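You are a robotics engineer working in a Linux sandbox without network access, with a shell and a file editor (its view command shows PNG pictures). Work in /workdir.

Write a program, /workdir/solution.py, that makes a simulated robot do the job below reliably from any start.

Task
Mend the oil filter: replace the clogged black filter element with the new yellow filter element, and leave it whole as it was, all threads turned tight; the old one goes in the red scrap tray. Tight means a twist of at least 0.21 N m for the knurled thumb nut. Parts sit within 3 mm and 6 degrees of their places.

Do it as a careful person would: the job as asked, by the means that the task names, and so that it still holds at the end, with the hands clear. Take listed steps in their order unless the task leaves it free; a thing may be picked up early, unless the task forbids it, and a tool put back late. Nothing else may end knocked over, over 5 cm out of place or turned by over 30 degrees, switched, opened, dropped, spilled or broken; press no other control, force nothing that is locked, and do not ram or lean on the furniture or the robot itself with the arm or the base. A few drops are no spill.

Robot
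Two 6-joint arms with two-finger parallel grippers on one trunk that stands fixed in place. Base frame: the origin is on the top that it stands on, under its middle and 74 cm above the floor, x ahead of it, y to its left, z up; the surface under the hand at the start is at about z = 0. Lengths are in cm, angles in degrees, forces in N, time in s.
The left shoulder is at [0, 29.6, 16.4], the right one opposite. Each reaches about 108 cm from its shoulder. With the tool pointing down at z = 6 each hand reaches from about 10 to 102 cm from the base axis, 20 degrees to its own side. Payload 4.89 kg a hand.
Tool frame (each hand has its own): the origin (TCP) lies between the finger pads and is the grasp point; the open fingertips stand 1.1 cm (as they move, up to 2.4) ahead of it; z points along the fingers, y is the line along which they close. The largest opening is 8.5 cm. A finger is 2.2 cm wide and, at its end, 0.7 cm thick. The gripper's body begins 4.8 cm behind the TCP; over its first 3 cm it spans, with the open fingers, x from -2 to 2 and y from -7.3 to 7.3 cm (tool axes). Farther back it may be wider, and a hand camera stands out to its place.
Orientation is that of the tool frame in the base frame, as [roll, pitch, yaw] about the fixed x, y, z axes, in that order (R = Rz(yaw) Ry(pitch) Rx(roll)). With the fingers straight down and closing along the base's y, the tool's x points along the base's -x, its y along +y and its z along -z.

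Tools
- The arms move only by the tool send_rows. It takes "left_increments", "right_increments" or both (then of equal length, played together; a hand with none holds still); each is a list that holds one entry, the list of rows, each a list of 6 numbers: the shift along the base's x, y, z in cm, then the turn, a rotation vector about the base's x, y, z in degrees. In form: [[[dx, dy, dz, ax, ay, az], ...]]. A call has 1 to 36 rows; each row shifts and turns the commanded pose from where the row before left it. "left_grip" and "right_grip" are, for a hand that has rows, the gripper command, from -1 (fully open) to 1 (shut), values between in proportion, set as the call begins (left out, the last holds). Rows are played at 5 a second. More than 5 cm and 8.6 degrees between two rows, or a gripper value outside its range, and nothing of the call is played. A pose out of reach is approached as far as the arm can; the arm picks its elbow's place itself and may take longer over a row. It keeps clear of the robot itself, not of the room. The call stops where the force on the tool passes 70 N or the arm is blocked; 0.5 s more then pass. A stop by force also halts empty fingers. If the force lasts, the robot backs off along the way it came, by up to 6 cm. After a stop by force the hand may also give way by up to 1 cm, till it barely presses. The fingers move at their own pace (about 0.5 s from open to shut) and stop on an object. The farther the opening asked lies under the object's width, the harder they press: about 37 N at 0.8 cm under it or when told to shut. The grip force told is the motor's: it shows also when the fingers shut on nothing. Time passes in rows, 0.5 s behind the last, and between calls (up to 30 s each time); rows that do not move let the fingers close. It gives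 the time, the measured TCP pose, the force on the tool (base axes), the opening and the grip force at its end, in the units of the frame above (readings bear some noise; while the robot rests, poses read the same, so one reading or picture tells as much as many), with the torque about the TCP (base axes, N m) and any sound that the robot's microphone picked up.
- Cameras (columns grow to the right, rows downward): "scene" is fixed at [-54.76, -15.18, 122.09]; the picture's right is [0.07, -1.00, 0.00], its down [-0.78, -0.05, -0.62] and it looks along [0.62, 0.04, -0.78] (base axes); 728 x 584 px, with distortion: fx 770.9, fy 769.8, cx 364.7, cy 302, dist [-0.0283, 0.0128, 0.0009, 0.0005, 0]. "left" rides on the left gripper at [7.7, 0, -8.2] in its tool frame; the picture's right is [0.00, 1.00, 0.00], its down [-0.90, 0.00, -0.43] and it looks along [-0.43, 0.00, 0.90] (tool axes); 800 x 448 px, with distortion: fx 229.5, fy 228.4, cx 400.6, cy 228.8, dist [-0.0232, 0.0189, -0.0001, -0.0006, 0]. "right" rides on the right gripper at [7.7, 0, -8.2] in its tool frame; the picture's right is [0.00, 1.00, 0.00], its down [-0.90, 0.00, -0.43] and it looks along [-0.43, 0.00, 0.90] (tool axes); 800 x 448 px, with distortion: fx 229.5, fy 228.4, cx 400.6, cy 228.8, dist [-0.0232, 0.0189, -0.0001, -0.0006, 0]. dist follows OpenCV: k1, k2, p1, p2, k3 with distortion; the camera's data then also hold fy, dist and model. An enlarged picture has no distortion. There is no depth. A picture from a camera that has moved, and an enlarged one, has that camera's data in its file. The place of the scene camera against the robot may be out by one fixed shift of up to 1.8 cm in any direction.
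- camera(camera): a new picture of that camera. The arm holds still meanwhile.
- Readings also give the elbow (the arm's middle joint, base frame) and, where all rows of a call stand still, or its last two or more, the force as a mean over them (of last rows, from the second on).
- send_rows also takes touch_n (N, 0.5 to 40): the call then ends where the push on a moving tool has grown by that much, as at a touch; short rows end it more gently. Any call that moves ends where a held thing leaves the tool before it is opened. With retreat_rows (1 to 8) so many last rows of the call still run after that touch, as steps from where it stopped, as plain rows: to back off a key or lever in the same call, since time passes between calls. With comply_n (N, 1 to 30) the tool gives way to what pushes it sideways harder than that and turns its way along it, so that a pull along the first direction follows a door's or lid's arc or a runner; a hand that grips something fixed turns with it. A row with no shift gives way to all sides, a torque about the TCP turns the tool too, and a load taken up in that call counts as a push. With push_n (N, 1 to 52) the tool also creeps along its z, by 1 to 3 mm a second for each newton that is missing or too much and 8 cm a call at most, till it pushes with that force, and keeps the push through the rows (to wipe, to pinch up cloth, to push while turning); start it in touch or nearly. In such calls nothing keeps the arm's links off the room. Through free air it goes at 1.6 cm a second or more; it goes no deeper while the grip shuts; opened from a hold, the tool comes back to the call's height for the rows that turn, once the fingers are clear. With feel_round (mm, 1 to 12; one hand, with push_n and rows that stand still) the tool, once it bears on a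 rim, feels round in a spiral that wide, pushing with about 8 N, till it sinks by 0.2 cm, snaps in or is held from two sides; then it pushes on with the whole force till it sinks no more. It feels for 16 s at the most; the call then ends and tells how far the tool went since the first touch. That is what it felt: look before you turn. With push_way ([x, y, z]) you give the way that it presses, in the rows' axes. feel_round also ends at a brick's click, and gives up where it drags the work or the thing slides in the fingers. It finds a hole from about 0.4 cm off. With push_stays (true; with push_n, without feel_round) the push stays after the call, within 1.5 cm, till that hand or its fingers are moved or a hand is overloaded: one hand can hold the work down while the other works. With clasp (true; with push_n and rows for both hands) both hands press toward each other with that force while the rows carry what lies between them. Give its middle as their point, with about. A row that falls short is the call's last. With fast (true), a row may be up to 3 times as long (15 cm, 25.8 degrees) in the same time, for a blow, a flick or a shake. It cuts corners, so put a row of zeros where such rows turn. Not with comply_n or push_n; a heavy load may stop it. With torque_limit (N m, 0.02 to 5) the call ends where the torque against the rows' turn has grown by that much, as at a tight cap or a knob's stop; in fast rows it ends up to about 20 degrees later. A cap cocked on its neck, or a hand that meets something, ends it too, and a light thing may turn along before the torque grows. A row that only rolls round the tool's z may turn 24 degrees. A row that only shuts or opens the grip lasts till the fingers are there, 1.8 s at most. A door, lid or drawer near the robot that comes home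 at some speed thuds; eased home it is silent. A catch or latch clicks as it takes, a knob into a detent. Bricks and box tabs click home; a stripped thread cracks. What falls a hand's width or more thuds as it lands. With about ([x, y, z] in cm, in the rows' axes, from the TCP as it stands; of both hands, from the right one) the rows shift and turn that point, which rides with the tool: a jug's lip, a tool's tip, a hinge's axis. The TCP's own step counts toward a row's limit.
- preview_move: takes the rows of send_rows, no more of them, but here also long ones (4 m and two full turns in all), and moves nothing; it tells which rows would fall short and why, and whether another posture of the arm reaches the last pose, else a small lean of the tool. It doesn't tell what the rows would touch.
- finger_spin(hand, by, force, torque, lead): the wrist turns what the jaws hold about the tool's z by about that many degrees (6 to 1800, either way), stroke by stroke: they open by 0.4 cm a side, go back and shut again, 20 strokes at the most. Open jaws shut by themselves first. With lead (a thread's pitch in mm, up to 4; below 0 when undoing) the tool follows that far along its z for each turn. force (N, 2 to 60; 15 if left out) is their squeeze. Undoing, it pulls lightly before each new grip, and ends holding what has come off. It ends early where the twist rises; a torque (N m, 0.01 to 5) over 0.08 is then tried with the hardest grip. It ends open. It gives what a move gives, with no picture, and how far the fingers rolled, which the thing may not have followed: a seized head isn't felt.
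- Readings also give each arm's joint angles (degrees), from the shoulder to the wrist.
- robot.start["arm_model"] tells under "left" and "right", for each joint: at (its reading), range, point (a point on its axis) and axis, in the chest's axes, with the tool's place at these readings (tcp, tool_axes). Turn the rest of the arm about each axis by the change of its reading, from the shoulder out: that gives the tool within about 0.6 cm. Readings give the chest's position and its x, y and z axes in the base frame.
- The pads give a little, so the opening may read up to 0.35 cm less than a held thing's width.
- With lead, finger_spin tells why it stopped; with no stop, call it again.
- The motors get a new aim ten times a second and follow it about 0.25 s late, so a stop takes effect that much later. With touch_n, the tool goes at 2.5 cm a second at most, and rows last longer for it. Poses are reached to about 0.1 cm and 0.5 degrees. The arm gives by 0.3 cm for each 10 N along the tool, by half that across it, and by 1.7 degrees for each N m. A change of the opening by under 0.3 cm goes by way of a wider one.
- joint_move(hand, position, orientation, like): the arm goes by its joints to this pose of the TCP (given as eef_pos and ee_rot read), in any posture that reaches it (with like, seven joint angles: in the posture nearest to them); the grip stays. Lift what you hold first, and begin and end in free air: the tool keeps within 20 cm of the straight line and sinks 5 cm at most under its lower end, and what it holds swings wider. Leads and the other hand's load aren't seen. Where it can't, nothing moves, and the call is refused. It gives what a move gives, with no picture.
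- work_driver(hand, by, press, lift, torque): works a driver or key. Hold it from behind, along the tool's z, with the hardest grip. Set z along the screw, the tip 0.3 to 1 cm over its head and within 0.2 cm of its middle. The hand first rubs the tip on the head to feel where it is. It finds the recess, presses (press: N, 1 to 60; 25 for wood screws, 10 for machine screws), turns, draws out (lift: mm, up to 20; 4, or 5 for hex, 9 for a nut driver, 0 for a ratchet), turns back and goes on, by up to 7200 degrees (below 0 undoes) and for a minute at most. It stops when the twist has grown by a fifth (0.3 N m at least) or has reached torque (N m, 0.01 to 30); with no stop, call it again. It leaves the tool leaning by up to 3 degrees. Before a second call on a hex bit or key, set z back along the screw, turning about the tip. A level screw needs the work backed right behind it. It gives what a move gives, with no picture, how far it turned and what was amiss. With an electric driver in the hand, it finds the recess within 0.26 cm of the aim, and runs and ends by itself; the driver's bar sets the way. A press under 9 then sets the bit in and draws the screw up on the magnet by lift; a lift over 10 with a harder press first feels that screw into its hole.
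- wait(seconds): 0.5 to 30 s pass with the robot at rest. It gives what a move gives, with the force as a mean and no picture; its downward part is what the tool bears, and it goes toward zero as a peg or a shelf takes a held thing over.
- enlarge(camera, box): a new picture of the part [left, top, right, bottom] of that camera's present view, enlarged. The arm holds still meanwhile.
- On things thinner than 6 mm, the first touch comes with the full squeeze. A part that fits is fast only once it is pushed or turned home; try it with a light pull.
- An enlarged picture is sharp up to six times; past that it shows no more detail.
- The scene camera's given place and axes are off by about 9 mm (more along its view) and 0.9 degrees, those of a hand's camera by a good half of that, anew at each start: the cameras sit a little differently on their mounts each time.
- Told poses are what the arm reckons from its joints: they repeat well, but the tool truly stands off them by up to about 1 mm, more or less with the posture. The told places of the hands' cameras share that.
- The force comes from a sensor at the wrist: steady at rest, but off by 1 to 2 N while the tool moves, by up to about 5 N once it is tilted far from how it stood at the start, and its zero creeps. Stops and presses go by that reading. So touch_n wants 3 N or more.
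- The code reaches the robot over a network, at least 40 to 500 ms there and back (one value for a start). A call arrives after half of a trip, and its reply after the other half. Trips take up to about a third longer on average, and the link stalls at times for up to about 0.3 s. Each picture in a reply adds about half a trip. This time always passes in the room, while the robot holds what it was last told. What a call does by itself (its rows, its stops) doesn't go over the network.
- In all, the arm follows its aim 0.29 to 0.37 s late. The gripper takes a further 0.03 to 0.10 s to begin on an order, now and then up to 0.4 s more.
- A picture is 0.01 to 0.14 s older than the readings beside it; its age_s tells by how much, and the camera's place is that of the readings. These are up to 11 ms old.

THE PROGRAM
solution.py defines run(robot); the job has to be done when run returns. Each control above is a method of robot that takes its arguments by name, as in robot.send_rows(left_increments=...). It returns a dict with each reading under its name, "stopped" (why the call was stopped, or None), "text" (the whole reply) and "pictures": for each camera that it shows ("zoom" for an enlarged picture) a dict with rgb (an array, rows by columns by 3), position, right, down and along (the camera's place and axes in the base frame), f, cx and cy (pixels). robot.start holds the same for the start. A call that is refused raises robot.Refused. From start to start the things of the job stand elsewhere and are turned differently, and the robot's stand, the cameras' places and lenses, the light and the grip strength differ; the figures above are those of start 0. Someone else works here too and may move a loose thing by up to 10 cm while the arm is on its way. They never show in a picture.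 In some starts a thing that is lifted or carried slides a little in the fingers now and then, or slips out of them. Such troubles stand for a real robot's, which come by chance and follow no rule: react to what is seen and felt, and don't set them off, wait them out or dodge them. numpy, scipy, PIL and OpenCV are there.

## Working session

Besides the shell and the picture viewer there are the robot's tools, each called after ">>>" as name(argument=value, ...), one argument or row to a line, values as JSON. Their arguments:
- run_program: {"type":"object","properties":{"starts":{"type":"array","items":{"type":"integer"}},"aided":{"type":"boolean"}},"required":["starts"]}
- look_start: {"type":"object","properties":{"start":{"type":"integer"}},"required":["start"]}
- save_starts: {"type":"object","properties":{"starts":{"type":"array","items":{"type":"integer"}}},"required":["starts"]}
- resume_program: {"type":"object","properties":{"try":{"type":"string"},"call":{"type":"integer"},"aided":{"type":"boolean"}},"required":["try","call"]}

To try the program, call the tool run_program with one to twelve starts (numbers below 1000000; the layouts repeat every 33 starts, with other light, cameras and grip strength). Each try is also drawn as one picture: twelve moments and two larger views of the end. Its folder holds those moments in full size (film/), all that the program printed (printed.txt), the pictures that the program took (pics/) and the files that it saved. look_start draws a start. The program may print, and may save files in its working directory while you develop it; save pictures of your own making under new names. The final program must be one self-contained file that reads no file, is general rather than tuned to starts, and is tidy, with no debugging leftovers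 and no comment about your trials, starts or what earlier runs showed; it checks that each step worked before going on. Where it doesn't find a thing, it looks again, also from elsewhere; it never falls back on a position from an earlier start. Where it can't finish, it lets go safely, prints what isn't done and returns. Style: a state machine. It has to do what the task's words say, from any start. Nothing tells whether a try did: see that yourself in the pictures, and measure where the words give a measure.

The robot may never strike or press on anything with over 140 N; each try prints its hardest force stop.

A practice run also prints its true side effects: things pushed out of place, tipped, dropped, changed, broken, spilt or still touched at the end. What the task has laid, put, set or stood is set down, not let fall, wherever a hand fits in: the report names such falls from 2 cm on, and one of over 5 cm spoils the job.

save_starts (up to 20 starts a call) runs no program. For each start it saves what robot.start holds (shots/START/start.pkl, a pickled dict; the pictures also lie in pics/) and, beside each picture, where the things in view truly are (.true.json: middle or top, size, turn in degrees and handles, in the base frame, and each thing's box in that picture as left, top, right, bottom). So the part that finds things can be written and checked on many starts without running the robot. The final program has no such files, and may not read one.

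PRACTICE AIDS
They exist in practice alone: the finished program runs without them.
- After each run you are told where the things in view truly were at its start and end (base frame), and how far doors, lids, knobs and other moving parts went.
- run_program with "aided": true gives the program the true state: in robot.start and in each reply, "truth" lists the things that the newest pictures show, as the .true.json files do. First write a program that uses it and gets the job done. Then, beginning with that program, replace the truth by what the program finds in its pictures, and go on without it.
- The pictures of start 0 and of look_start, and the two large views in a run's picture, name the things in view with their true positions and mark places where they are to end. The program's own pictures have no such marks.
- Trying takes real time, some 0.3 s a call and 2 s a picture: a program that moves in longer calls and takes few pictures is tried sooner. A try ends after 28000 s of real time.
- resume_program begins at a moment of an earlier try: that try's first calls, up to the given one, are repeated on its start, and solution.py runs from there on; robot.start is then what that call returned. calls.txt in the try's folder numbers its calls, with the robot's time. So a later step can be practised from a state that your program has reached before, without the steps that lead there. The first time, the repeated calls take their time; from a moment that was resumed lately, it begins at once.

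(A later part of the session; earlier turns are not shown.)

```bash
cd /workdir; cat src/40_bench.py
```

```text
TRAVEL_Z = 19.8
STUD_TIP = 13.2
PLATE_RADIUS = 8.6
TRAY_FLOOR = 0.4
TRAY_HALF = np.array([6.2, 7.2])
YAWS = np.arange(-180.0, 180.0, 15.0)
ROOMY = 2.0
REST_FACINGS = {"left": (-45, -60, -75, -90), "right": (45, 60, 75, 90, -60, -75, -90)}
FILTER, TABLE, HAND, LOST = "on the filter", "on the table", "in a hand", "not found"

Stance = namedtuple("Stance", "goal other_facing room merit")


def pad_at(point, yaw, lean):
    """The pose that has the point as far inside the finger pads as the table under their tips allows."""
    grip = pose(point, point[2], yaw, lean)
    cosine, sine, height = np.cos(np.radians(lean)), np.sin(np.radians(abs(lean))), point[2] - 0.25
    from_side = min(height / (cosine + sine), FINGER_HALF)
    from_tip = min((height - from_side * sine) / cosine, FINGER_TIP - 0.3)
    grip[:3] -= axes_of(grip) @ (np.sign(-lean) * (FINGER_HALF - from_side), 0, FINGER_TIP - from_tip)
    return grip


def set_down_pitch(held_at):
    """The pitch at which a part can be set down that has this pitch in the fingers: upright if the hand leans so far."""
    return next((pitch for pitch in (0, 90, -90) if -50 < wrap(pitch - held_at) < 62), 180)


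class Part:
    """A part of the filter, and where it is thought to be.

    grip is how far above its middle the TCP takes it, and seat the height of its middle when fitted.
    least holds the support and the likeness that it must have in a picture to count as seen.
    The pitch of its pose is 0 when it stands, 90 when it lies and 180 when it is upside down.
    slack is how much of their safety margins the fingers give up to get at it in a corner.
    """

    def __init__(self, name, shape, radius, height, grip, seat, least):
        self.name, self.shape, self.least = name, shape, least
        self.radius, self.height, self.grip, self.seat = radius, height, grip, seat
        self.place, self.pose = FILTER, None
        self.slack, self.misses = 0.0, 0

    @property
    def opening(self):
        return min(2 * self.radius + 2.4 - self.slack, FULL_OPEN)

    def upright(self):
        return abs(self.pose[4]) < 20

    def top(self):
        return np.vstack(self.shape.points(self.pose))[:, 2].max()

    def middle(self, pitch):
        """How high its middle is above what it rests on, at this pitch."""
        return self.radius if abs(abs(pitch) - 90) < 45 else self.height / 2

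    def propped(self, p):
        """Whether at pose p it does not rest level on the table."""
        return p[4] % 90 != 0 or 0 < abs(p[2] - self.middle(p[4])) < 3

    def rests(self):
        """The ways in which it may rest on the table, as (height of its middle, yaw, pitch)."""
        turns = [(0, 0)] + [(yaw, 90) for yaw in range(0, 360, 45)] + [(0, 180)] * (self.height < 2 * self.radius)
        return [(self.middle(pitch), yaw, pitch) for yaw, pitch in turns]

    def balls(self):
        half = max(self.height / 2 - 0.6 * self.radius, 0) * turn_of(self.pose)[:, 2]
        return chain(self.pose[:3] - half, self.pose[:3] + half, self.radius + 0.2, 3)

    def grips_from_above(self, p):
        """Poses at which a hand that points straight down takes it, when it stands at pose p."""
        return np.array([pose(p, p[2] + self.grip, yaw) for yaw in YAWS])

    def grips(self, p):
        """All poses at which a hand may take it at pose p, and what each costs.

        A hand that leans toward a fallen part's top end can stand it up; any other only moves it.
        """
        if abs(p[4]) < 20:
            grips = np.array([pose(p, p[2] + self.grip, yaw, lean) for lean in (0, -12, -22) for yaw in YAWS])
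            return grips, 0.04 * np.abs(grips[:, 4])
        if abs(p[4]) > 160:
            grips = np.array([pad_at(p[:3], yaw, lean) for lean in (45, 55, -35) for yaw in YAWS])
            return grips, np.zeros(len(grips))
        point = p[:3] + self.height / 10 * turn_of(p)[:, 2]
        ways = [(p[3] + turn, lean, set_down_pitch(sign * p[4] - lean))
                for turn, sign in ((0, 1), (180, -1)) for lean in (-45, -32, -18, 0, 18, 32, 45, 58)]
        ways = [(yaw, lean, 1.4 * (pitch != 0) + 0.005 * abs(lean)) for yaw, lean, pitch in ways if pitch != 180]
        return np.array([pad_at(point, yaw, lean) for yaw, lean, _ in ways]), np.array(ways)[:, 2]


class Bench:
    """What stands where, and how the arms get about among it."""

    def __init__(self, robot):
        self.right, self.left = Hand(robot, "right"), Hand(robot, "left")
        self.nut = Part("thumb nut", NUT_SHAPE, 1.6, 1.7, 1.65, 12.85, (0.8, 0.15))
        self.housing = Part("housing", HOUSING_SHAPE, 2.9, 7.8, 0.9, 8.1, (0.5, 0.4))
        self.old = Part("old element", Shape("black", *ELEMENT_PIECES), 2.2, 5.8, 1.9, 7.1, (0.7, 0.0))
        self.new = Part("new element", Shape("yellow", *ELEMENT_PIECES), 2.2, 5.8, 1.9, 7.1, (0.7, 0.25))
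        self.new.place = LOST
        self.parts = [self.nut, self.housing, self.old, self.new]
        self.stud = self.tray = None
        self.leaflet = np.zeros((0, 4))
        self.taken_spots = []
        self.dice = np.random.default_rng(0)

    def other(self, hand):
        return self.left if hand is self.right else self.right

    def obstacles(self, skip=None):
        """All that stands on the table as balls, but for the part or the FILTER's column to skip."""
        balls = [self.leaflet] + [part.balls() for part in self.parts if part.place == TABLE and part is not skip]
        if self.stud is not None:
            balls.append(np.c_[turned((6.0, 0.8))[::4] + (*self.stud, 0), np.full(12, 2.5)])
            if skip != FILTER:
                balls.append(chain((*self.stud, 3), (*self.stud, 10.7), 3.2, 4))
        if self.tray is not None:
            corners = TRAY_SHAPE.points(self.tray)[0][[1, 3, 7, 5]] - 1.0 * UP
            balls += [chain(a, b, 1.0, 7) for a, b in zip(corners, np.roll(corners, 1, 0))]
        balls = np.vstack(balls)
        if isinstance(skip, Part):
            balls[np.linalg.norm(balls[:, :3] - skip.pose[:3], axis=1) < 10, 3] -= skip.slack
        return np.vstack([MAST, balls])

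    def clearances(self, hand, goals, opening, skip=None):
        """The room that the arm has when it comes down to each goal, for each way that the other arm may face."""
        other = self.other(hand)
        goals = hand.links.unwound(goals)
        tops = goals.copy()
        tops[:, 2] = np.maximum(tops[:, 2], TRAVEL_Z + 1)
        ways = np.linspace(goals, tops, 4).reshape(-1, 6)
        among_things = hand.links.clearance(ways, opening, self.obstacles(skip))
        moving = np.concatenate(hand.links.balls(ways, opening)[:3], 1)
        from_other = [gap(moving, other.links.as_obstacle(other.links.rest_pose(facing)))
                      for facing in REST_FACINGS[other.name]]
        return np.minimum(among_things, from_other).reshape(-1, 4, len(goals)).min(1)

    def stance(self, hand, goals, opening, skip=None, cost=0.0):
        """The best of the goals to come down to from above."""
        other = self.other(hand)
        facings, goals = np.array(REST_FACINGS[other.name]), hand.links.unwound(goals)
        room = self.clearances(hand, goals, opening, skip)
        merit = np.where(room < -0.3, room - 10, np.minimum(room, ROOMY + 0.6)) - cost
        score = merit - 0.001 * np.abs(goals[:, 3] - hand.aim[3]) - 0.4 * (facings != other.resting)[:, None]
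        way, best = np.unravel_index(score.argmax(), score.shape)
        return Stance(goals[best], facings[way], room[way, best], merit[way, best])

    def hover(self, hand, goals, opening, skip=None, cost=0.0):
        """Go to above the best of the goals, and return that goal."""
        goal, facing, room, _ = self.stance(hand, goals, opening, skip, cost)
        if room < -0.3:
            raise Trouble(f"no room for the {hand.name} hand")
        self.park(self.other(hand), facing)
        self.travel(hand, np.r_[goal[:2], max(goal[2], self.travel_height(hand, goal)), goal[3:]])
        return goal

    @staticmethod
    def travel_height(hand, p):
        """How high the hand must be, turned as at pose p, to pass over the filter with its load."""
        if not hand.load:
            return TRAVEL_Z
        reach = np.linalg.norm(hand.grasp[:3]) + np.hypot(hand.load.radius, hand.load.height / 2) * (abs(p[4]) > 5)
        return max(TRAVEL_Z, STUD_TIP + 1.5 + max(reach, hand.load.height / 2 - hand.grasp[2]))

    def travel(self, hand, goal):
        """Go to a pose that lies above all the work, by a clear way."""
        if hand.resting is not None:
            side = hand.links.side
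            self.park(hand, side * float(np.clip(side * hand.links.facing(goal), 45, 75)))
            hand.resting = None
        if goal[2] > hand.aim[2] + 0.3 and hand.aim[2] < TRAVEL_Z + 3:
            hand.rise_to(min(goal[2], TRAVEL_Z + 3))
        hand.follow(hand.route(goal, np.vstack([self.obstacles(), self.other(hand).balls()])))

    def park(self, hand, facing):
        """Fold the arm up over its own base, facing this way."""
        if hand.resting is None:
            side = hand.links.side
            first = side * float(np.clip(side * hand.links.facing(hand.aim), 45 if hand is self.left else -20, 75))
            self.travel(hand, hand.links.rest_pose(first))
            hand.resting = first
        if facing != hand.resting:
            facings = np.linspace(hand.resting, facing, int(abs(facing - hand.resting) / 6) + 2)[1:]
            hand.follow([hand.links.rest_pose(angle) for angle in facings])
            hand.resting = facing

    @staticmethod
    def set_downs(hand, xy, z, pitch=0.0):
        """Poses of the hand that bring its load's middle to this place, at this pitch."""
        return np.array([hand.pose_for(pose(xy, z, yaw, pitch)) for yaw in YAWS])

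    def behind_leaflet(self, eye, p):
        """Whether the leaflet stands between two places."""
        return gap(chain(eye[:3], p[:3], 0, 40)[None], self.leaflet)[0] < -0.5

    def spots_for(self, part):
        """Free places for the part, the roomiest near the filter first."""
        things = np.vstack([self.obstacles()] + [[*arm.links.base[:2], 0, 12] for arm in (self.left, self.right)]
                           + [[*self.stud, 0, PLATE_RADIUS - 2], [*self.tray[:2], 0, TRAY_HALF[1]]]
                           + [[*xy, 0, 0] for xy in self.taken_spots])
        things = things[things[:, 2] < 16]
        spots = np.mgrid[8:52:2.0, -36:30:2.0].reshape(2, -1).T
        room = (cdist(spots, things[:, :2]) - things[:, 3]).min(1) - part.radius
        order = np.argsort(0.3 * apart(spots, self.stud) + np.maximum(7 - room, 0) + 2 * np.maximum(4 - room, 0))
        return [xy for xy in spots[order][room[order] > 1.5] if not self.behind_leaflet((*self.stud, 3), (*xy, 3))]

    def free_spot(self, hand, pitch):
        """A place where the hand can set its load down at this pitch and the right hand can take it on.

        Returns it with the poses of the hand that will do there.
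        """
        part = hand.load
        z = part.middle(pitch)
        spots = self.spots_for(part)
        for least in (ROOMY + 0.4, 0.8):
            for xy in spots[:12] + spots[12:300:3]:
                goals = self.set_downs(hand, xy, z, pitch)
                good = self.clearances(hand, goals, part.opening).max(0) > least - 0.6
                if not good.any():
                    continue
                if pitch:
                    for index in np.flatnonzero(good):
                        retakes, cost = part.grips(pose(xy, z, YAWS[index], pitch))
                        good[index] = self.stance(self.right, retakes[cost < 1], part.opening).room > least - 0.6
                else:
                    good &= self.stance(self.right, part.grips_from_above(pose(xy, z, 0)), part.opening).room > least
                if good.any():
                    return xy, goals[good]
        raise Trouble(f"no free place for the {part.name}")

    def in_tray(self, part):
        inward = (part.pose[:3] - self.tray[:3]) @ turn_of(self.tray)
        return part.place == TABLE and (np.abs(inward[:2]) < TRAY_HALF - 1.5).all()
```

```bash
cd /workdir; cat src/50_eyes.py
```

```text
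STATIONS = ((32, -22), (22, -6), (34, 4))
LOOKOUTS = ((22, -6, 0), (30, -22, 0), (34, 6, 0), (30, -12, 180), (24, 8, 180), (20, -14, 90), (24, 0, -90),
            (28, -26, 90), (34, -4, 90))
LOOKOUT_Z = 40.0
TRAY_RESTS = [(1.4, yaw, 0) for yaw in (0, 45, 90, 135)]


class Lookout(Bench):
    """Finds the things on the bench and keeps track of them."""

    def views_from_everywhere(self, hand, near=None):
        """The view from where the hand is, then from above the place near, then from all the lookouts."""
        yield hand.view()
        lookouts = [pose((x, y), LOOKOUT_Z, yaw) for x, y, yaw in LOOKOUTS]
        if near is not None:
            lookouts[:0] = [pose(near, LOOKOUT_Z - 8, hand.aim[3] + turn) for turn in (180, 90, -90)]
        for lookout in lookouts:
            goals = lookout + np.outer([0, -30, 30], [0, 0, 0, 1, 0, 0])
            if self.stance(hand, goals, hand.opening).room > 1:
                self.hover(hand, goals, hand.opening, cost=np.array([0, 0.2, 0.2]))
                yield hand.view()

    def examine(self, hand, part, guesses=None):
        """Look closely for the part at one of these poses; notes its pose and returns whether it shows.

        The part is taken to rest level, unless it fits the picture clearly better when propped up.
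        """
        guesses = [part.pose] if guesses is None else guesses
        view = hand.close_view(part.shape, guesses[0])

        def fit_from(guess, propped):
            tilted = 20 < abs(guess[4]) < 160
            if apart(guess, self.stud) < 1.5 and not tilted:
                spread = np.array([0.25, 0.25, 0.4, 0, 3 * propped, 3 * propped])
            else:
                spread = np.array([0.5, 0.5, 0.3 * propped, 8 * tilted, 5 * propped, 0])
            for start in (guess, part.shape.rough_fit(view, guess, 3 * spread)):
                p = part.shape.fine_fit(view, start, spread)
                support, likeness = part.shape.support(view, p), part.shape.likeness(view, p)
                shows = support > part.least[0] and likeness > part.least[1]
                yield support + likeness / 2 + shows + 0.1 * (abs(p[4]) > 160) - 0.15 * propped, shows, p

        fits = [fit for guess in guesses for fit in fit_from(guess, part.propped(guess))]
        fits.sort(key=lambda fit: -fit[0])
        fits += [fit for _, _, p in fits[:4:3] for fit in fit_from(p, True)]
        _, shows, p = max(fits, key=lambda fit: fit[0])
        if shows:
            part.pose = p
        return shows

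    def on_stud(self, hand, part):
        """Look whether the part is on the stud, and note it if so."""
        heights = part.seat + np.array([0.6, 0, 1.2] if part is self.nut else [1.1, 0, 2.2])
        last = part.pose
        if self.examine(hand, part, [pose(self.stud, z, 0) for z in heights]) and apart(part.pose, self.stud) < 0.9:
            part.place = FILTER
            return True
        part.pose = last
        return False

    def shows_twice(self, hand, part, guesses):
        """Whether the part shows at one of these poses, and at the same place once more after a step aside."""
        if not self.examine(hand, part, guesses):
            return False
        first, here = part.pose, hand.aim
        steps = [here + (x, y, 0, 0, 0, 0) for x, y in ((4, 0), (-4, 0), (0, 4), (0, -4))]
        obstacles = np.vstack([self.obstacles(), self.other(hand).balls()])
        hand.move(steps[hand.links.clearance(np.array(steps), hand.opening, obstacles).argmax()])
        again = self.examine(hand, part) and apart(part.pose, first) < 0.6 and not self.behind_leaflet(here, part.pose)
        hand.move(here)
        return again

    def find(self, hand, part):
        """Look for a part that is not where it was."""
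        part.place, last = LOST, part.pose
        for view in self.views_from_everywhere(hand, last):
            if last is not None and apart(last, self.stud) < 12:
                if self.on_stud(hand, part):
                    return
                hooked = [pose(self.stud + 2.8 * np.array([np.cos(yaw), np.sin(yaw)]), 13, np.degrees(yaw), 42)
                          for yaw in np.radians(YAWS[::3])]
                if part is self.housing and self.shows_twice(hand, part, [pose(self.stud, 13, 0)] + hooked):
                    part.place = TABLE
                    return
            tried = []
            for score, p in part.shape.sightings([view], part.rests(), 20):
                if score < 0.35 or len(tried) == 3:
                    break
                if any(apart(p, earlier) < 3 for earlier in tried) or self.behind_leaflet(view.position, p):
                    continue
                tried.append(p)
                if self.shows_twice(hand, part, [p] + [pose(p, *rest) for rest in part.rests()]):
                    part.place = TABLE
                    return
        part.pose = last
        raise Trouble(f"the {part.name} is nowhere to be seen")

    def find_tray(self, hand):
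        for view in self.views_from_everywhere(hand):
            sightings = TRAY_SHAPE.sightings([view], TRAY_RESTS, 25)
            if self.tray is not None:
                again = TRAY_SHAPE.rough_fit(view, self.tray, (2, 2, 0, 10, 0, 0))
                sightings.append((TRAY_SHAPE.likeness(view, again) + 0.02, again))
            score, tray = max(sightings, key=lambda sighting: sighting[0], default=(0, None))
            if score > 0.8:
                self.tray = tray
                return
        raise Trouble("the scrap tray is nowhere to be seen")

    def measure_grasp(self, hand):
        """See how the load sits in the fingers."""
        part, expected = hand.load, hand.load_pose()
        view = hand.close_view(part.shape, expected)
        for guess in [expected] + [expected + (0, 0, dz, 0, tilt, 0) for dz in (-0.9, 0, -1.8) for tilt in (0, -12, 12)]:
            fit = part.shape.fine_fit(view, guess, (0.25, 0.1, 0.4, 0, 4, 0))
            if abs(fit[4] - expected[4]) < 2.5:
                fit = part.shape.fine_fit(view, np.r_[fit[:4], expected[4:]], (0.1, 0.06, 0.1, 0, 0, 0))
            if part.shape.support(view, fit) > part.least[0] and part.shape.likeness(view, fit) > part.least[1]:
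                hand.note_grasp(fit)
                return True
        if hand.read("grip_width") < 2 * part.radius - 0.8:
            raise Trouble(f"the {part.name} has slipped out")
        return False

    def survey(self):
        """Find the filter, the tray and the new element, and the leaflet that stands behind them."""
        hand, views = self.right, []
        self.park(self.left, -60)
        for xy in STATIONS:
            self.travel(hand, pose(xy, LOOKOUT_Z, 0))
            views.append(hand.view())
            hand.move(hand.aim + (0, 4, 0, 0, 0, 0))
            views.append(hand.view())
        hand.white = colour_cast(views[2].picture)
        views = [View(view.picture, hand.mount, hand.white) for view in views]
        self.stud = self.find_filter(hand, views)
        for part in (self.nut, self.housing, self.old):
            part.pose = pose(self.stud, part.seat, 0)
        self.map_leaflet(views)
        score, self.tray = max(TRAY_SHAPE.sightings(views, TRAY_RESTS, 25), key=lambda s: s[0], default=(0, None))
        if score < 0.6:
            self.tray = None
            self.find_tray(hand)
        for score, p in self.new.shape.sightings(views, self.new.rests()[:1])[:1]:
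            if score > 0.5:
                self.new.place, self.new.pose = TABLE, p
        if self.new.place == LOST:
            self.find(hand, self.new)

    def find_filter(self, hand, views):
        """Where the filter stands: the place at which both its housing and its nut show."""
        rests = [(self.housing.seat, 0, 0)]
        for score, p in HOUSING_SHAPE.sightings(views, rests)[:1]:
            if score > 0.55:
                return p[:2]
        for view in self.views_from_everywhere(hand):
            for score, p in HOUSING_SHAPE.sightings([view], rests)[:2]:
                if score > 0.45 and self.examine(hand, self.nut, [pose(p, self.nut.seat, 0)]):
                    return self.nut.pose[:2]
        raise Trouble("the filter is nowhere to be seen")

    def map_leaflet(self, views):
        marks = np.vstack([marks_in_space(*pair) for pair in zip(views[::2], views[1::2])])
        robot = np.vstack([MAST, self.left.balls()])
        apart_from_robot = gap(np.c_[marks, np.zeros(len(marks))][:, None], robot) > 3
        self.leaflet = sheet_through(marks[apart_from_robot & (apart(marks, self.stud) > PLATE_RADIUS)
                                           & (marks[:, 2] > 2) & (marks[:, 2] < 35)])

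    def views_round_nut(self, hand):
        """Close views of the nut on the filter from all sides and two heights."""
        views = []
        facing = hand.links.facing(pose(self.stud, TRAVEL_Z, 0))
        for turn, z, aside in ((140, 24, 3), (50, 18.5, 0), (-50, 24, -3), (-140, 18.5, 0)):
            goals = np.array([pose(self.stud, z, yaw) for yaw in YAWS])
            goals[:, :2] += aside * axes_of(goals)[:, :2, 1]
            goal = self.hover(hand, goals, hand.opening, cost=0.01 * np.abs(wrap(YAWS - facing - turn)))
            hand.move(goal)
            if not views:
                hand.white = colour_cast(hand.view().picture)
            views.append(hand.close_view(NUT_SHAPE, self.nut.pose))
        return views

    def learn_camera(self, hand, views, sway):
        """Work out from views of the nut how the hand's camera really sits."""
        mount, place, support = calibrate(NUT_SHAPE, views, pose(self.stud, self.nut.seat, 0), sway)
        if support < 0.7:
            raise Trouble(f"the {hand.name} camera's views of the nut do not agree")
        hand.mount = mount
        return place[:2]
```

```bash
cd /workdir; cat src/60_work.py
```

```text
LEAD = 0.125 / 360
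NUT_OPENING = 4.8
NUT_GRIP = 1.55
PULL_FORCE = 2.5
SEAT_TORQUE = 0.12
TIGHT_TORQUE = 0.33
NUT_LOOSE = 13.65


class Fitter(Lookout):
    """Takes parts up, sets them down and fits them."""

    def take(self, part):
        """Get the part into the right hand, upright, from wherever it is."""
        hand = self.right
        for holder in (self.left, self.right):
            if holder.load and (holder is self.left or holder.load is not part or not self.sits_well(hand)):
                self.set_aside(holder)
        if part.place == LOST:
            self.find(self.busy_hand(), part)
        if part.place == FILTER:
            self.lift_off(part)
        elif part.place == TABLE:
            self.bring_in_reach(part)
            self.pick_up(hand, part, part.grips_from_above(part.pose))

    def busy_hand(self):
        return self.right if self.left.resting is not None else self.left

    @staticmethod
    def sits_well(hand):
        return abs(hand.grasp[3]) < 8 and abs(hand.grasp[0]) < 0.7 and hand.grasp[2] > -hand.load.grip - 1.3

    def bring_in_reach(self, part):
        """Move and turn a loose part till it stands where the right hand can take it from above."""
        for least in [ROOMY if part is self.new else 0.5] + [0.5] * 7:
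            if part.place != TABLE:
                break
            part.slack = 0.0
            if (part.upright() and part.misses < 2 and not self.in_tray(part)
                    and self.stance(self.right, part.grips_from_above(part.pose), part.opening, part).room > least):
                return
            hand, stance = self.best_grip(part)
            if stance.room < -0.3 or part.misses > 2:
                self.drag_clear(part)
            else:
                self.pick_up(hand, part, stance.goal[None])
                self.set_aside(hand)
        raise Trouble(f"the {part.name} does not stand where it was put")

    def best_hand(self, goals, opening, part, cost):
        stances = {hand: self.stance(hand, goals, opening, part, cost + 0.3 * (hand is self.left))
                   for hand in (self.right, self.left)}
        return max(stances.items(), key=lambda entry: entry[1].merit)

    def best_grip(self, part):
        """The hand and the stance that get at the part with the least slack; after a miss, others get a turn."""
        grips, cost = part.grips(part.pose)
        cost = cost + self.dice.random(len(cost)) * 2 * (part.misses > 0)
        for part.slack in (0.0, 0.8, 1.5):
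            hand, stance = self.best_hand(grips, part.opening, part, cost)
            if stance.room > -0.3:
                break
        return hand, stance

    def drag_clear(self, part):
        """Roll or slide a cornered part out into the open, with the tips of the shut fingers on its top."""
        part.slack, part.misses = 1.0, 0
        ways = np.c_[np.cos(np.radians(YAWS)), np.sin(np.radians(YAWS)), np.zeros((len(YAWS), 2))]
        things = np.vstack([self.obstacles(part)] + [[*arm.links.base[:2], 3, 9] for arm in (self.left, self.right)])
        way = (gap(part.balls() + 2 * ways[:, None], things) + gap(part.balls() + 5 * ways[:, None], things)).argmax()
        start = part.pose[:2] - 0.8 * ways[way, :2]
        goals = np.array([pose(start, part.top() + FINGER_TIP, yaw) for yaw in YAWS])
        hand, stance = self.best_hand(goals, 0.5, part, 0.5 * np.abs(np.sin(np.radians(YAWS - YAWS[way]))))
        goal = self.hover(hand, stance.goal[None], 0.5, part)
        hand.shut()
        if hand.feel(goal[2] + 1.5 - hand.aim[2], 4, 1.0) or hand.feel(-2.3, 4, 0.2):
            pressing = raised(hand.aim, -0.18)
            hand.play([pressing, *between(pressing, pressing + np.r_[4 * ways[way, :2], 0, 0, 0, 0], 0.4)])
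        hand.rise_to(TRAVEL_Z)
        hand.open(FULL_OPEN)
        self.find(hand, part)

    def pick_up(self, hand, part, grips):
        """Take a loose part up, looking at it again from just above it and from between the fingers."""
        grip, planned = self.hover(hand, grips, part.opening, part), part.pose
        hand.open(part.opening)
        for height in (part.top() + 4.8, grip[2]):
            height += part.pose[2] - planned[2]
            if hand.feel(height - hand.aim[2], 5, 1.0) and hand.aim[2] > height + 0.8:
                part.place, part.misses = LOST, part.misses + 1
                raise Trouble(f"the fingers met something on the way to the {part.name}")
            if not self.examine(hand, part) or apart(part.pose, planned) > 1.5:
                part.place, part.misses = LOST, part.misses + 1
                raise Trouble(f"the {part.name} is not where it was")
            change = part.pose - planned
            hand.settle(np.r_[grip[:2] + change[:2], hand.aim[2], grip[3] + change[3], grip[4:]], 0.1)
        self.grip(hand, part)
        hand.rise_to(max(self.travel_height(hand, hand.aim), hand.aim[2] + 6))
        part.slack, part.misses = 0.0, 0
        self.measure_grasp(hand)

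    @staticmethod
    def grip(hand, part):
        hand.note_grasp(part.pose)
        if abs(hand.shut() - 2 * part.radius) > 0.45:
            part.place, part.misses = LOST, part.misses + 1
            raise Trouble(f"the fingers did not close on the {part.name}")
        hand.grasp[1] = 0
        hand.load, part.place = part, HAND

    def lift_off(self, part):
        """Draw a part off the stud."""
        hand = self.right
        if part is self.nut:
            self.unscrew()
        else:
            part.pose[:2] = self.stud
            grip = self.hover(hand, part.grips_from_above(part.pose), part.opening, FILTER)
            hand.open(part.opening)
            if not self.on_stud(hand, part):
                part.place = LOST
                raise Trouble(f"the {part.name} does not show on the filter")
            self.come_down(hand, np.r_[part.pose[:2] if part.pose[2] > part.seat + 0.5 else self.stud,
                                       max(part.pose[2] - 0.3, part.seat) + part.grip, grip[3:]])
            part.pose[:3] = hand.measured()[:3] - part.grip * UP
            self.grip(hand, part)
        if hand.feel(self.travel_height(hand, hand.aim) - hand.aim[2], 10, 1.0):
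            raise Trouble(f"the {part.name} does not come off")
        self.measure_grasp(hand)

    @staticmethod
    def come_down(hand, goal):
        """Line the open hand up above goal and lower it there."""
        hand.settle(np.r_[goal[:2], hand.aim[2], goal[3:]])
        if hand.feel(goal[2] - hand.aim[2], 5, 1.0):
            raise Trouble("the fingers met something on the way down")

    def lower(self, hand, z, step=0.4):
        """Lower the load till it bears on something; returns how far its middle then is above z."""
        hand.feel(z - 0.7 - hand.load_pose()[2], 4, step)
        self.measure_grasp(hand)
        return hand.load_pose()[2] - z

    def let_go(self, hand, place):
        """Leave the load where it is and rise clear of it."""
        part = hand.load
        part.place, part.pose = place, hand.load_pose()
        hand.open(part.opening)
        hand.rise_to(TRAVEL_Z)

    def stand(self, hand, target, still_there=None):
        """Lower the load to the pose target and let go; still_there checks the place once more from close by."""
        part = hand.load
        seen = self.measure_grasp(hand)
        if seen and still_there is None and not hand.view().is_bare(target, part.radius + 1.2):
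            self.taken_spots.append(target[:2])
            raise Trouble(f"the place for the {part.name} is taken")
        goal = hand.pose_for(target)
        hand.move(np.r_[goal[:2], min(hand.aim[2], goal[2] + 8.5), goal[3:]])
        blocked = hand.feel(goal[2] + 3.2 - hand.aim[2], 5, 1.0)
        if still_there and not still_there():
            raise Trouble(f"the place for the {part.name} has changed")
        if blocked or self.lower(hand, target[2]) > (1.1 if seen else 3.0):
            self.taken_spots.append(target[:2])
            raise Trouble(f"something is in the way of the {part.name}")
        self.let_go(hand, TABLE)
        part.pose[2:] = target[2:]
        if not self.examine(hand, part):
            self.find(hand, part)

    def set_aside(self, hand):
        """Put the load on a free place of the table: upright if the hand can lean that far, else on its side."""
        part = hand.load
        pitch = set_down_pitch(hand.grasp[3])
        xy, goals = self.free_spot(hand, pitch)
        goal = self.hover(hand, goals, part.opening)
        self.stand(hand, pose(xy, part.middle(pitch), goal[3], pitch))

    def put_in_tray(self, hand):
        part, planned = hand.load, self.tray
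        z = TRAY_FLOOR + part.height / 2
        shifts = np.array([[x, y, 0] for x in (0, -2.2, 2.2) for y in (0, -3, 3)]) @ turn_of(planned).T
        goals = np.vstack([self.set_downs(hand, planned[:3] + shift, z) for shift in shifts])
        goal = self.hover(hand, goals, part.opening, cost=np.repeat(0.2 * apart(shifts, (0, 0)), len(YAWS)))
        above = hand.aim
        self.find_tray(hand)
        if apart(self.tray, planned) > 1.5 or apart(hand.aim, above) > 0.5:
            raise Trouble("the scrap tray has been moved")
        self.stand(hand, pose(hand.load_pose(), z, goal[3]), lambda: TRAY_SHAPE.likeness(hand.view(), self.tray) > 0.65)

    def aim_at_stud(self, hand):
        """Hold the load upright just over the stud's tip."""
        part = hand.load
        for _ in range(2):
            if not self.measure_grasp(hand) or not self.sits_well(hand):
                self.set_aside(hand)
                raise Trouble(f"the {part.name} sat badly in the fingers")
            hand.settle(hand.pose_for(pose(self.stud, STUD_TIP + 0.7 + part.height / 2, hand.aim[3])))

    def slide_on(self, part):
        """Bring a part down over the stud, and feel it in where it meets a rim on the way to its seat."""
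        hand = self.right
        self.take(part)
        self.hover(hand, self.set_downs(hand, self.stud, part.seat), part.opening, FILTER)
        self.aim_at_stud(hand)
        for _ in range(4):
            if self.lower(hand, part.seat) < 0.3:
                self.let_go(hand, FILTER)
                return
            if not self.sits_well(hand):
                break
            hand.play([hand.aim] * 5, push_n=10, feel_round=3)
        raise Trouble(f"the {part.name} does not go down over the stud")

    def seated(self, part):
        """Whether the part sits on its seat, as the right hand sees it from above."""
        hand = self.right
        if apart(hand.aim, self.stud) > 1 or hand.aim[2] > TRAVEL_Z + 1:
            self.hover(hand, np.array([pose(self.stud, TRAVEL_Z, yaw) for yaw in YAWS]), hand.opening)
        if not self.on_stud(hand, part):
            self.find(hand, part)
        return part.place == FILTER and abs(part.pose[2] - part.seat) < 0.35

    def arc(self):
        """The widest range of yaws through which the right hand can turn the nut."""
        hand = self.right
        self.hover(hand, np.array([pose(self.stud, self.nut.seat + NUT_GRIP, yaw) for yaw in YAWS]),
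                   NUT_OPENING, FILTER)
        yaws = hand.links.facing(hand.aim) + np.arange(-150.0, 151.0, 5.0)
        poses = np.array([pose(self.stud, self.nut.seat + NUT_GRIP, yaw) for yaw in yaws])
        obstacles = np.vstack([self.obstacles(FILTER), self.left.balls()])
        runs = ndimage.label(hand.links.clearance(poses, NUT_OPENING, obstacles) > 0.8)[0]
        free = yaws[runs == np.bincount(runs)[1:].argmax() + 1] if runs.any() else []
        if len(free) < 19:
            raise Trouble("no room to turn the nut")
        return free[0], free[-1]

    def open_round_nut(self, yaw):
        """Bring the open fingers round the nut on the stud."""
        hand = self.right
        hand.open(NUT_OPENING)
        self.travel(hand, pose(self.stud, TRAVEL_Z, yaw))
        if not self.on_stud(hand, self.nut):
            self.nut.place = LOST
            raise Trouble("the thumb nut does not show on the filter")
        self.nut.pose = pose(self.stud, max(self.nut.pose[2] - 0.1, self.nut.seat), 0)
        self.come_down(hand, pose(self.stud, self.nut.pose[2] + NUT_GRIP, yaw))

    def swing_to(self, yaw):
        """Let go of the nut and turn the open hand round it."""
        hand, goal = self.right, pose(self.stud, self.nut.pose[2] + NUT_GRIP, yaw)
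        hand.open(NUT_OPENING)
        hand.follow(between(hand.aim, goal, turn=22), still=2)
        hand.settle(goal, 0.06)

    def gauge_stud(self):
        """Grip the tight nut from two sides: that draws the hand onto the stud's axis.

        Returns close views of the nut between the fingers.
        """
        hand, (low, _) = self.right, self.arc()
        self.open_round_nut(low + 90)
        lines, views = [], []
        for yaw in (low + 90, low):
            hand.settle(pose(self.stud, hand.aim[2], yaw))
            if abs(hand.shut() - 2 * self.nut.radius) > 0.45:
                raise Trouble("the fingers did not close on the thumb nut")
            closing = axes_of(hand.measured())[:2, 1]
            lines.append(np.r_[closing, closing @ hand.measured()[:2]])
            views.append(hand.close_view(NUT_SHAPE, self.nut.pose))
            hand.open(NUT_OPENING)
        self.stud = np.linalg.solve(np.array(lines)[:, :2], np.array(lines)[:, 2])
        hand.rise_to(TRAVEL_Z)
        return views

    def pull_at_nut(self):
        """Shut the fingers on the nut and lift them a little; returns how hard its thread holds them back."""
        hand = self.right
        hand.rest()
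        level, free_force = hand.aim, hand.read("ft_force")[2]
        hand.follow([raised(level, 0.35)], opening=0, pause=5, still=3)
        pull = free_force - hand.read("ft_force")[2]
        if abs(hand.read("grip_width") - 2 * self.nut.radius) > 0.45:
            self.nut.place = LOST
            raise Trouble("the thumb nut has left the stud")
        hand.follow([level])
        return pull

    def turn_nut(self, by, **options):
        """One stroke with the nut in the fingers, following its thread; returns whether the twist stopped it."""
        hand = self.right
        rise = np.clip(self.nut.pose[2] + LEAD * by, self.nut.seat, NUT_LOOSE) - self.nut.pose[2]
        stopped = hand.play(between(hand.aim, hand.aim + (0, 0, rise, by, 0, 0), turn=20), still=2, **options)
        if stopped and "torque" not in stopped:
            raise Trouble(f"the right arm stopped: {stopped}")
        self.nut.pose[2] += rise
        self.nut.place, hand.load = FILTER, None
        return stopped is not None

    def unscrew(self):
        """Turn the nut off, stroke by stroke, and end holding it."""
        low, high = self.arc()
        self.open_round_nut(low)
        for _ in range(int(3300 / (high - low)) + 1):
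            if self.pull_at_nut() < PULL_FORCE:
                self.grip(self.right, self.nut)
                return
            self.turn_nut(high - low)
            self.swing_to(low)
        raise Trouble("the thumb nut has not come off")

    def set_nut_on_stud(self, yaw):
        """Bring the nut down on the stud's tip and keep hold of it."""
        hand, nut = self.right, self.nut
        self.travel(hand, pose(self.stud, TRAVEL_Z, yaw))
        self.aim_at_stud(hand)
        if abs(hand.grasp[3]) > 3 or hand.grasp[2] < -nut.grip - 0.7:
            self.set_aside(hand)
            raise Trouble("the thumb nut sat badly in the fingers")
        if abs(self.lower(hand, NUT_LOOSE + 0.1, step=0.2)) > 0.5:
            raise Trouble("the thumb nut has missed the stud")
        hand.move(raised(hand.aim, -0.1))
        nut.pose = pose(self.stud, NUT_LOOSE, 0)

    def screw_down(self):
        """Turn the nut on, stroke by stroke, till it meets the housing; returns the middle of the strokes."""
        hand, nut = self.right, self.nut
        if nut.place == LOST:
            self.find(hand, nut)
        if nut.place != FILTER:
            self.take(nut)
        low, high = self.arc()
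        if hand.load:
            self.set_nut_on_stud(high)
        else:
            self.open_round_nut(high)
            hand.shut()
        for turned_by in np.arange(0, 3400, high - low):
            if self.turn_nut(low - high, torque_limit=SEAT_TORQUE):
                nut.pose[2] = nut.seat
                return (low + high) / 2
            self.swing_to(high)
            if self.pull_at_nut() < PULL_FORCE:
                nut.pose[2] = NUT_LOOSE
                if turned_by > 800:
                    self.grip(hand, nut)
                    raise Trouble("the thumb nut has not caught its thread")
        raise Trouble("the thumb nut has not come to its seat")

    def tighten(self, yaw):
        """Turn the seated nut on in small steps till the wrist has twice read enough twist."""
        hand = self.right
        self.swing_to(yaw + 25)
        hand.rest()
        zero = hand.read("ft_torque")[2]
        hand.shut()
        twists = [0.0, 0.0]
        while sorted(twists)[-2] < TIGHT_TORQUE and len(twists) < 18:
            hand.follow([hand.aim - (0, 0, 0, 3, 0, 0)], still=1)
            twists.append(hand.read("ft_torque")[2] - zero)
        hand.open(NUT_OPENING)
        hand.rise_to(TRAVEL_Z)
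        if sorted(twists)[-2] < TIGHT_TORQUE - 0.07:
            raise Trouble("the thumb nut has not come tight")
        return sorted(twists)[-2]
```

```bash
cd /workdir; cat src/70_job.py; cat dev/spy.py
```

```text
class Job(Fitter):
    """The state machine: each state does one step, checks it and names the next state.

    A state that meets trouble is entered again, and picks up from where things then are.
    """

    TRIES = 14

    def look_round(self):
        for hand in (self.left, self.right):
            if hand.aim[2] < LOOKOUT_Z:
                hand.rise_to(LOOKOUT_Z)
        self.survey()
        return self.learn_left_camera

    def learn_left_camera(self):
        self.stud = self.learn_camera(self.left, self.views_round_nut(self.left), 1.0)
        self.nut.pose[:2] = self.stud
        return self.learn_right_camera

    def learn_right_camera(self):
        views = self.views_round_nut(self.right)
        self.stud = self.learn_camera(self.right, views, 1.0)
        self.learn_camera(self.right, views + self.gauge_stud(), 0.04)
        return self.get_element_ready

    def get_element_ready(self):
        self.put_by(self.new)
        return self.remove_nut

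    def put_by(self, part):
        """Get the part, from wherever it is, to stand on the table within the right hand's reach."""
        if part.place == LOST:
            self.find(self.busy_hand(), part)
        if part.place == FILTER:
            self.lift_off(part)
        for hand in (self.left, self.right):
            if hand.load:
                self.set_aside(hand)
        self.bring_in_reach(part)

    def remove_nut(self):
        self.put_by(self.nut)
        return self.remove_housing

    def remove_housing(self):
        self.put_by(self.housing)
        return self.scrap_old_element

    def scrap_old_element(self):
        if self.old.place == LOST:
            self.find(self.right, self.old)
        if not self.in_tray(self.old):
            self.take(self.old)
            self.put_in_tray(self.right)
        self.find_tray(self.right)
        if not self.in_tray(self.old):
            raise Trouble("the old element is not in the tray")
        return self.check_work if self.nut.place == FILTER else self.fit_new_element

    def fit(self, part):
        if part.place == LOST:
            self.find(self.busy_hand(), part)
        if part.place != FILTER or not self.seated(part):
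            self.slide_on(part)
            if not self.seated(part):
                raise Trouble(f"the {part.name} does not sit on its seat")

    def fit_new_element(self):
        self.fit(self.new)
        return self.fit_housing

    def fit_housing(self):
        self.fit(self.housing)
        return self.fit_nut

    def fit_nut(self):
        twist = self.tighten(self.screw_down())
        print(f"The thumb nut is tightened with {twist:.2f} N m.")
        if not self.seated(self.nut):
            self.put_by(self.nut)
            raise Trouble("the thumb nut came tight above its seat")
        return self.check_work

    def check_work(self):
        hand = self.right
        self.hover(hand, np.array([pose(self.old.pose, TRAVEL_Z + 4, yaw) for yaw in YAWS]), hand.opening)
        if not self.examine(hand, self.old):
            self.find(hand, self.old)
        self.find_tray(hand)
        if not self.in_tray(self.old):
            return self.scrap_old_element
        self.park(hand, 45)
        return None

    def recover(self):
        """Get the hands up and clear again, with their loads if they still have them."""
        for hand in (self.right, self.left):
            if hand.resting is not None:
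                continue
            hand.rest()
            part = hand.load
            if part and hand.read("grip_width") < 2 * part.radius - 0.8:
                part.place, part.pose, hand.load = LOST, hand.load_pose(), None
            if not hand.load and hand.read("gripper_force") > 5:
                hand.open(max(hand.read("grip_width") + 1.6, part.opening if part else 0))
            rise = self.travel_height(hand, hand.aim) - hand.aim[2]
            if rise > 0.3 and hand.feel(rise, 10, 1.0) and hand.load:
                self.let_go(hand, FILTER if apart(hand.aim, self.stud) < 2 else LOST)

    def give_up(self, state):
        """Leave things safe, and say what is not done."""
        for hand in (self.right, self.left):
            for _ in range(3):
                if hand.load:
                    self.attempt(lambda: self.set_aside(hand))
        print(f"Not done: stopped at the step '{state.__name__.replace('_', ' ')}'.")
        for part in self.parts:
            print(f"The {part.name} is {part.place}.")

    def attempt(self, action):
        """Run an action; returns whether it went through, and its result."""
        try:
            return True, action()
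        except (Trouble, self.right.robot.Refused) as trouble:
            print(f"Trouble: {trouble}.")
        try:
            self.recover()
        except (Trouble, self.right.robot.Refused) as trouble:
            print(f"Trouble while getting clear: {trouble}.")
        return False, None

    def run(self):
        state, entered = self.look_round, Counter()
        while state:
            entered[state] += 1
            if entered[state] > self.TRIES:
                self.give_up(state)
                return
            went_through, following = self.attempt(state)
            if went_through:
                state = following
        print("Done: the new element is in, the nut is tight and the old element is in the tray.")


def run(robot):
    Job(robot).run()


# ---- development wrapper (not part of the final program) ----
import json, functools, time, traceback, sys
np.set_printoptions(precision=2,suppress=True,linewidth=200)
LOG=[]; DET=open('detail.txt','w'); _p=print; STACK=[]
class Spy:
    def __init__(s,robot): s.r=robot; s.start=robot.start; s.Refused=robot.Refused; s.truth=robot.start.get("truth"); s.last=robot.start; s.n=0
    def __getattr__(s,n):
        f=getattr(s.r,n)
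        def g(**k):
            r=f(**k); s.n+=1
            if "truth" in r: s.truth=r["truth"]
            if "time_s" in r: s.last=r
            if r.get("pictures"):
                LOG.append(dict(tag="/".join(STACK[-3:]),cam=k["camera"],kind=n,truth=s.truth,read={a:b for a,b in s.last.items() if a.endswith(("pos","rot","width"))},mount=getattr(JOB,k["camera"]).mount.tolist(),white=getattr(JOB,k["camera"]).white.tolist()))
            if "time_s" in r:
                h='left' if 'left_increments' in k else 'right'
                extra=[l for l in r["text"].split("\n") if not l.startswith(("left_","right_","chest","time_s","left joints","right joints","head pan"))]
                if STACK and STACK[-1].startswith('tighten'): D('tw',r['right_ft_torque'][2],r['right_grip_width'])
                if extra: D("   !"," | ".join(e.replace("the force on the tool changed by as much as was asked","touch").split("; the commanded")[0] for e in extra)[:150],r[h+'_eef_pos'],r[h+'_ft_force'],r[h+'_grip_width'])
            return r
        return g
def D(*a): _p(f"{SPY.n:3} {SPY.last['time_s']:6.1f}"," "*len(STACK),*a,file=DET); DET.flush()
def print(*a):
    D("PRINT",*a); _p(SPY.n,*a)
def truth_of(part):
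    for t in SPY.truth or []:
        if {'thumb nut':'nut','housing':'hous','old element':'black','new element':'yellow'}[part.name] in t['name']: return np.array(t['centre']),t['tilt']
def show(a): return a.name if hasattr(a,'name') else a.__name__ if hasattr(a,'__name__') else np.round(a,2) if isinstance(a,(np.ndarray,float)) and np.size(a)<8 else '.' if isinstance(a,(np.ndarray,list,View)) else tuple(show(b) for b in a) if isinstance(a,tuple) else a
def traced(cls,name,after=None,quiet=False):
    f=getattr(cls,name)
    @functools.wraps(f)
    def g(self,*a,**k):
        if not quiet: D(name,*[show(x) for x in a])
        STACK.append(name+" "+" ".join(x.name for x in a if isinstance(x,Part))); t=time.process_time()
        try: r=f(self,*a,**k)
        finally: STACK.pop()
        if quiet or after: D(name if quiet else " ->",*([show(x) for x in a if hasattr(x,'name')] if quiet else []),show(r),*(after(self,r,*a) if after else ()),f"[{time.process_time()-t:.1f}s]" if time.process_time()-t>1.5 else "")
        return r
    setattr(cls,name,g)
LASTQ={}
for nm in('support','likeness'):
    def mk(nm):
        f=getattr(Shape,nm)
        def g(self,v,p):
            r=f(self,v,p); LASTQ.setdefault(nm,[]).append(round(float(r),2)); return r
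        setattr(Shape,nm,g)
    mk(nm)
def q():
    r=f"sup {max(LASTQ.get('support',[0]))} lik {max(LASTQ.get('likeness',[0]))}"; LASTQ.clear(); return r
def err(part,p):
    t=truth_of(part); return ("ERR",p[:3]-t[0],t[1]) if t and p is not None else ()
for n in "look_round learn_left_camera get_element_ready learn_right_camera remove_nut remove_housing scrap_old_element fit_new_element fit_housing fit_nut check_work recover pick_up lift_off set_aside put_in_tray slide_on unscrew screw_down tighten find set_nut_on_stud".split(): traced(Job,n)
traced(Job,'examine',lambda s,r,h,p,*a:(p.pose,q(),*err(p,p.pose)),True)
traced(Job,'measure_grasp',lambda s,r,h:(h.grasp,h.load_pose()[:3],q(),*err(h.load,h.load_pose())),True)
traced(Job,'hover',lambda s,r,h,*a:("clr",round(float(h.links.clearance(r,h.opening,s.obstacles(a[2] if len(a)>2 else None))[0]),1),s.other(h).resting),True)
traced(Job,'survey',lambda s,r:(s.stud,s.new.pose,s.tray,len(s.leaflet),q()))
traced(Job,'find_tray',lambda s,r,h:(s.tray,q()),True)
traced(Job,'learn_camera',lambda s,r,h,*a:(h.mount,h.white,q()),True)
traced(Job,'gauge_stud',lambda s,r:(s.stud,),True)
traced(Job,'pull_at_nut',lambda s,r:(s.right.read('ft_force'),s.right.measured()[:3],round(s.nut.pose[2],2)),True); traced(Job,'drag_clear'); traced(Job,'turn_nut',lambda s,r,b:(s.right.read('ft_force'),s.right.read('ft_torque')[2]),True)
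traced(Job,'free_spot',None,True); traced(Job,'bring_in_reach'); traced(Job,'arc',None,True); traced(Job,'lower',lambda s,r,h,*a:(h.read('ft_force'),q()),True)
traced(View,'is_bare',None,True)
import os
DROPS=json.load(open('/workdir/dev/drop.json')) if os.path.exists('/workdir/dev/drop.json') else []
_follow=Hand.follow
def follow(self,poses,**k):
    poses=list(poses)
    if self.load and not k and poses[-1][2]>17 and len(poses)>3 and self.aim[2]>17:
        for d in DROPS:
            if d[0]==self.load.name and d[1] in "/".join(STACK):
                DROPS.remove(d); n=np.random.default_rng(SPY.n).integers(1,len(poses)-1) if len(d)<3 else d[2]
                _follow(self,poses[:n]); op=self.opening; D("TEST DROP",d,self.aim)
                self.play(poses[n:n+3],opening=op+1.2); self.play([self.aim],opening=0); self.opening=op
                raise Trouble("test drop")
    return _follow(self,poses,**k)
Hand.follow=follow
def run(robot):
    global SPY,JOB
    SPY=Spy(robot); JOB=Job(SPY)
    try: JOB.run()
    except Exception: D(traceback.format_exc()); raise
    finally: json.dump(LOG,open("log.json","w"))
```

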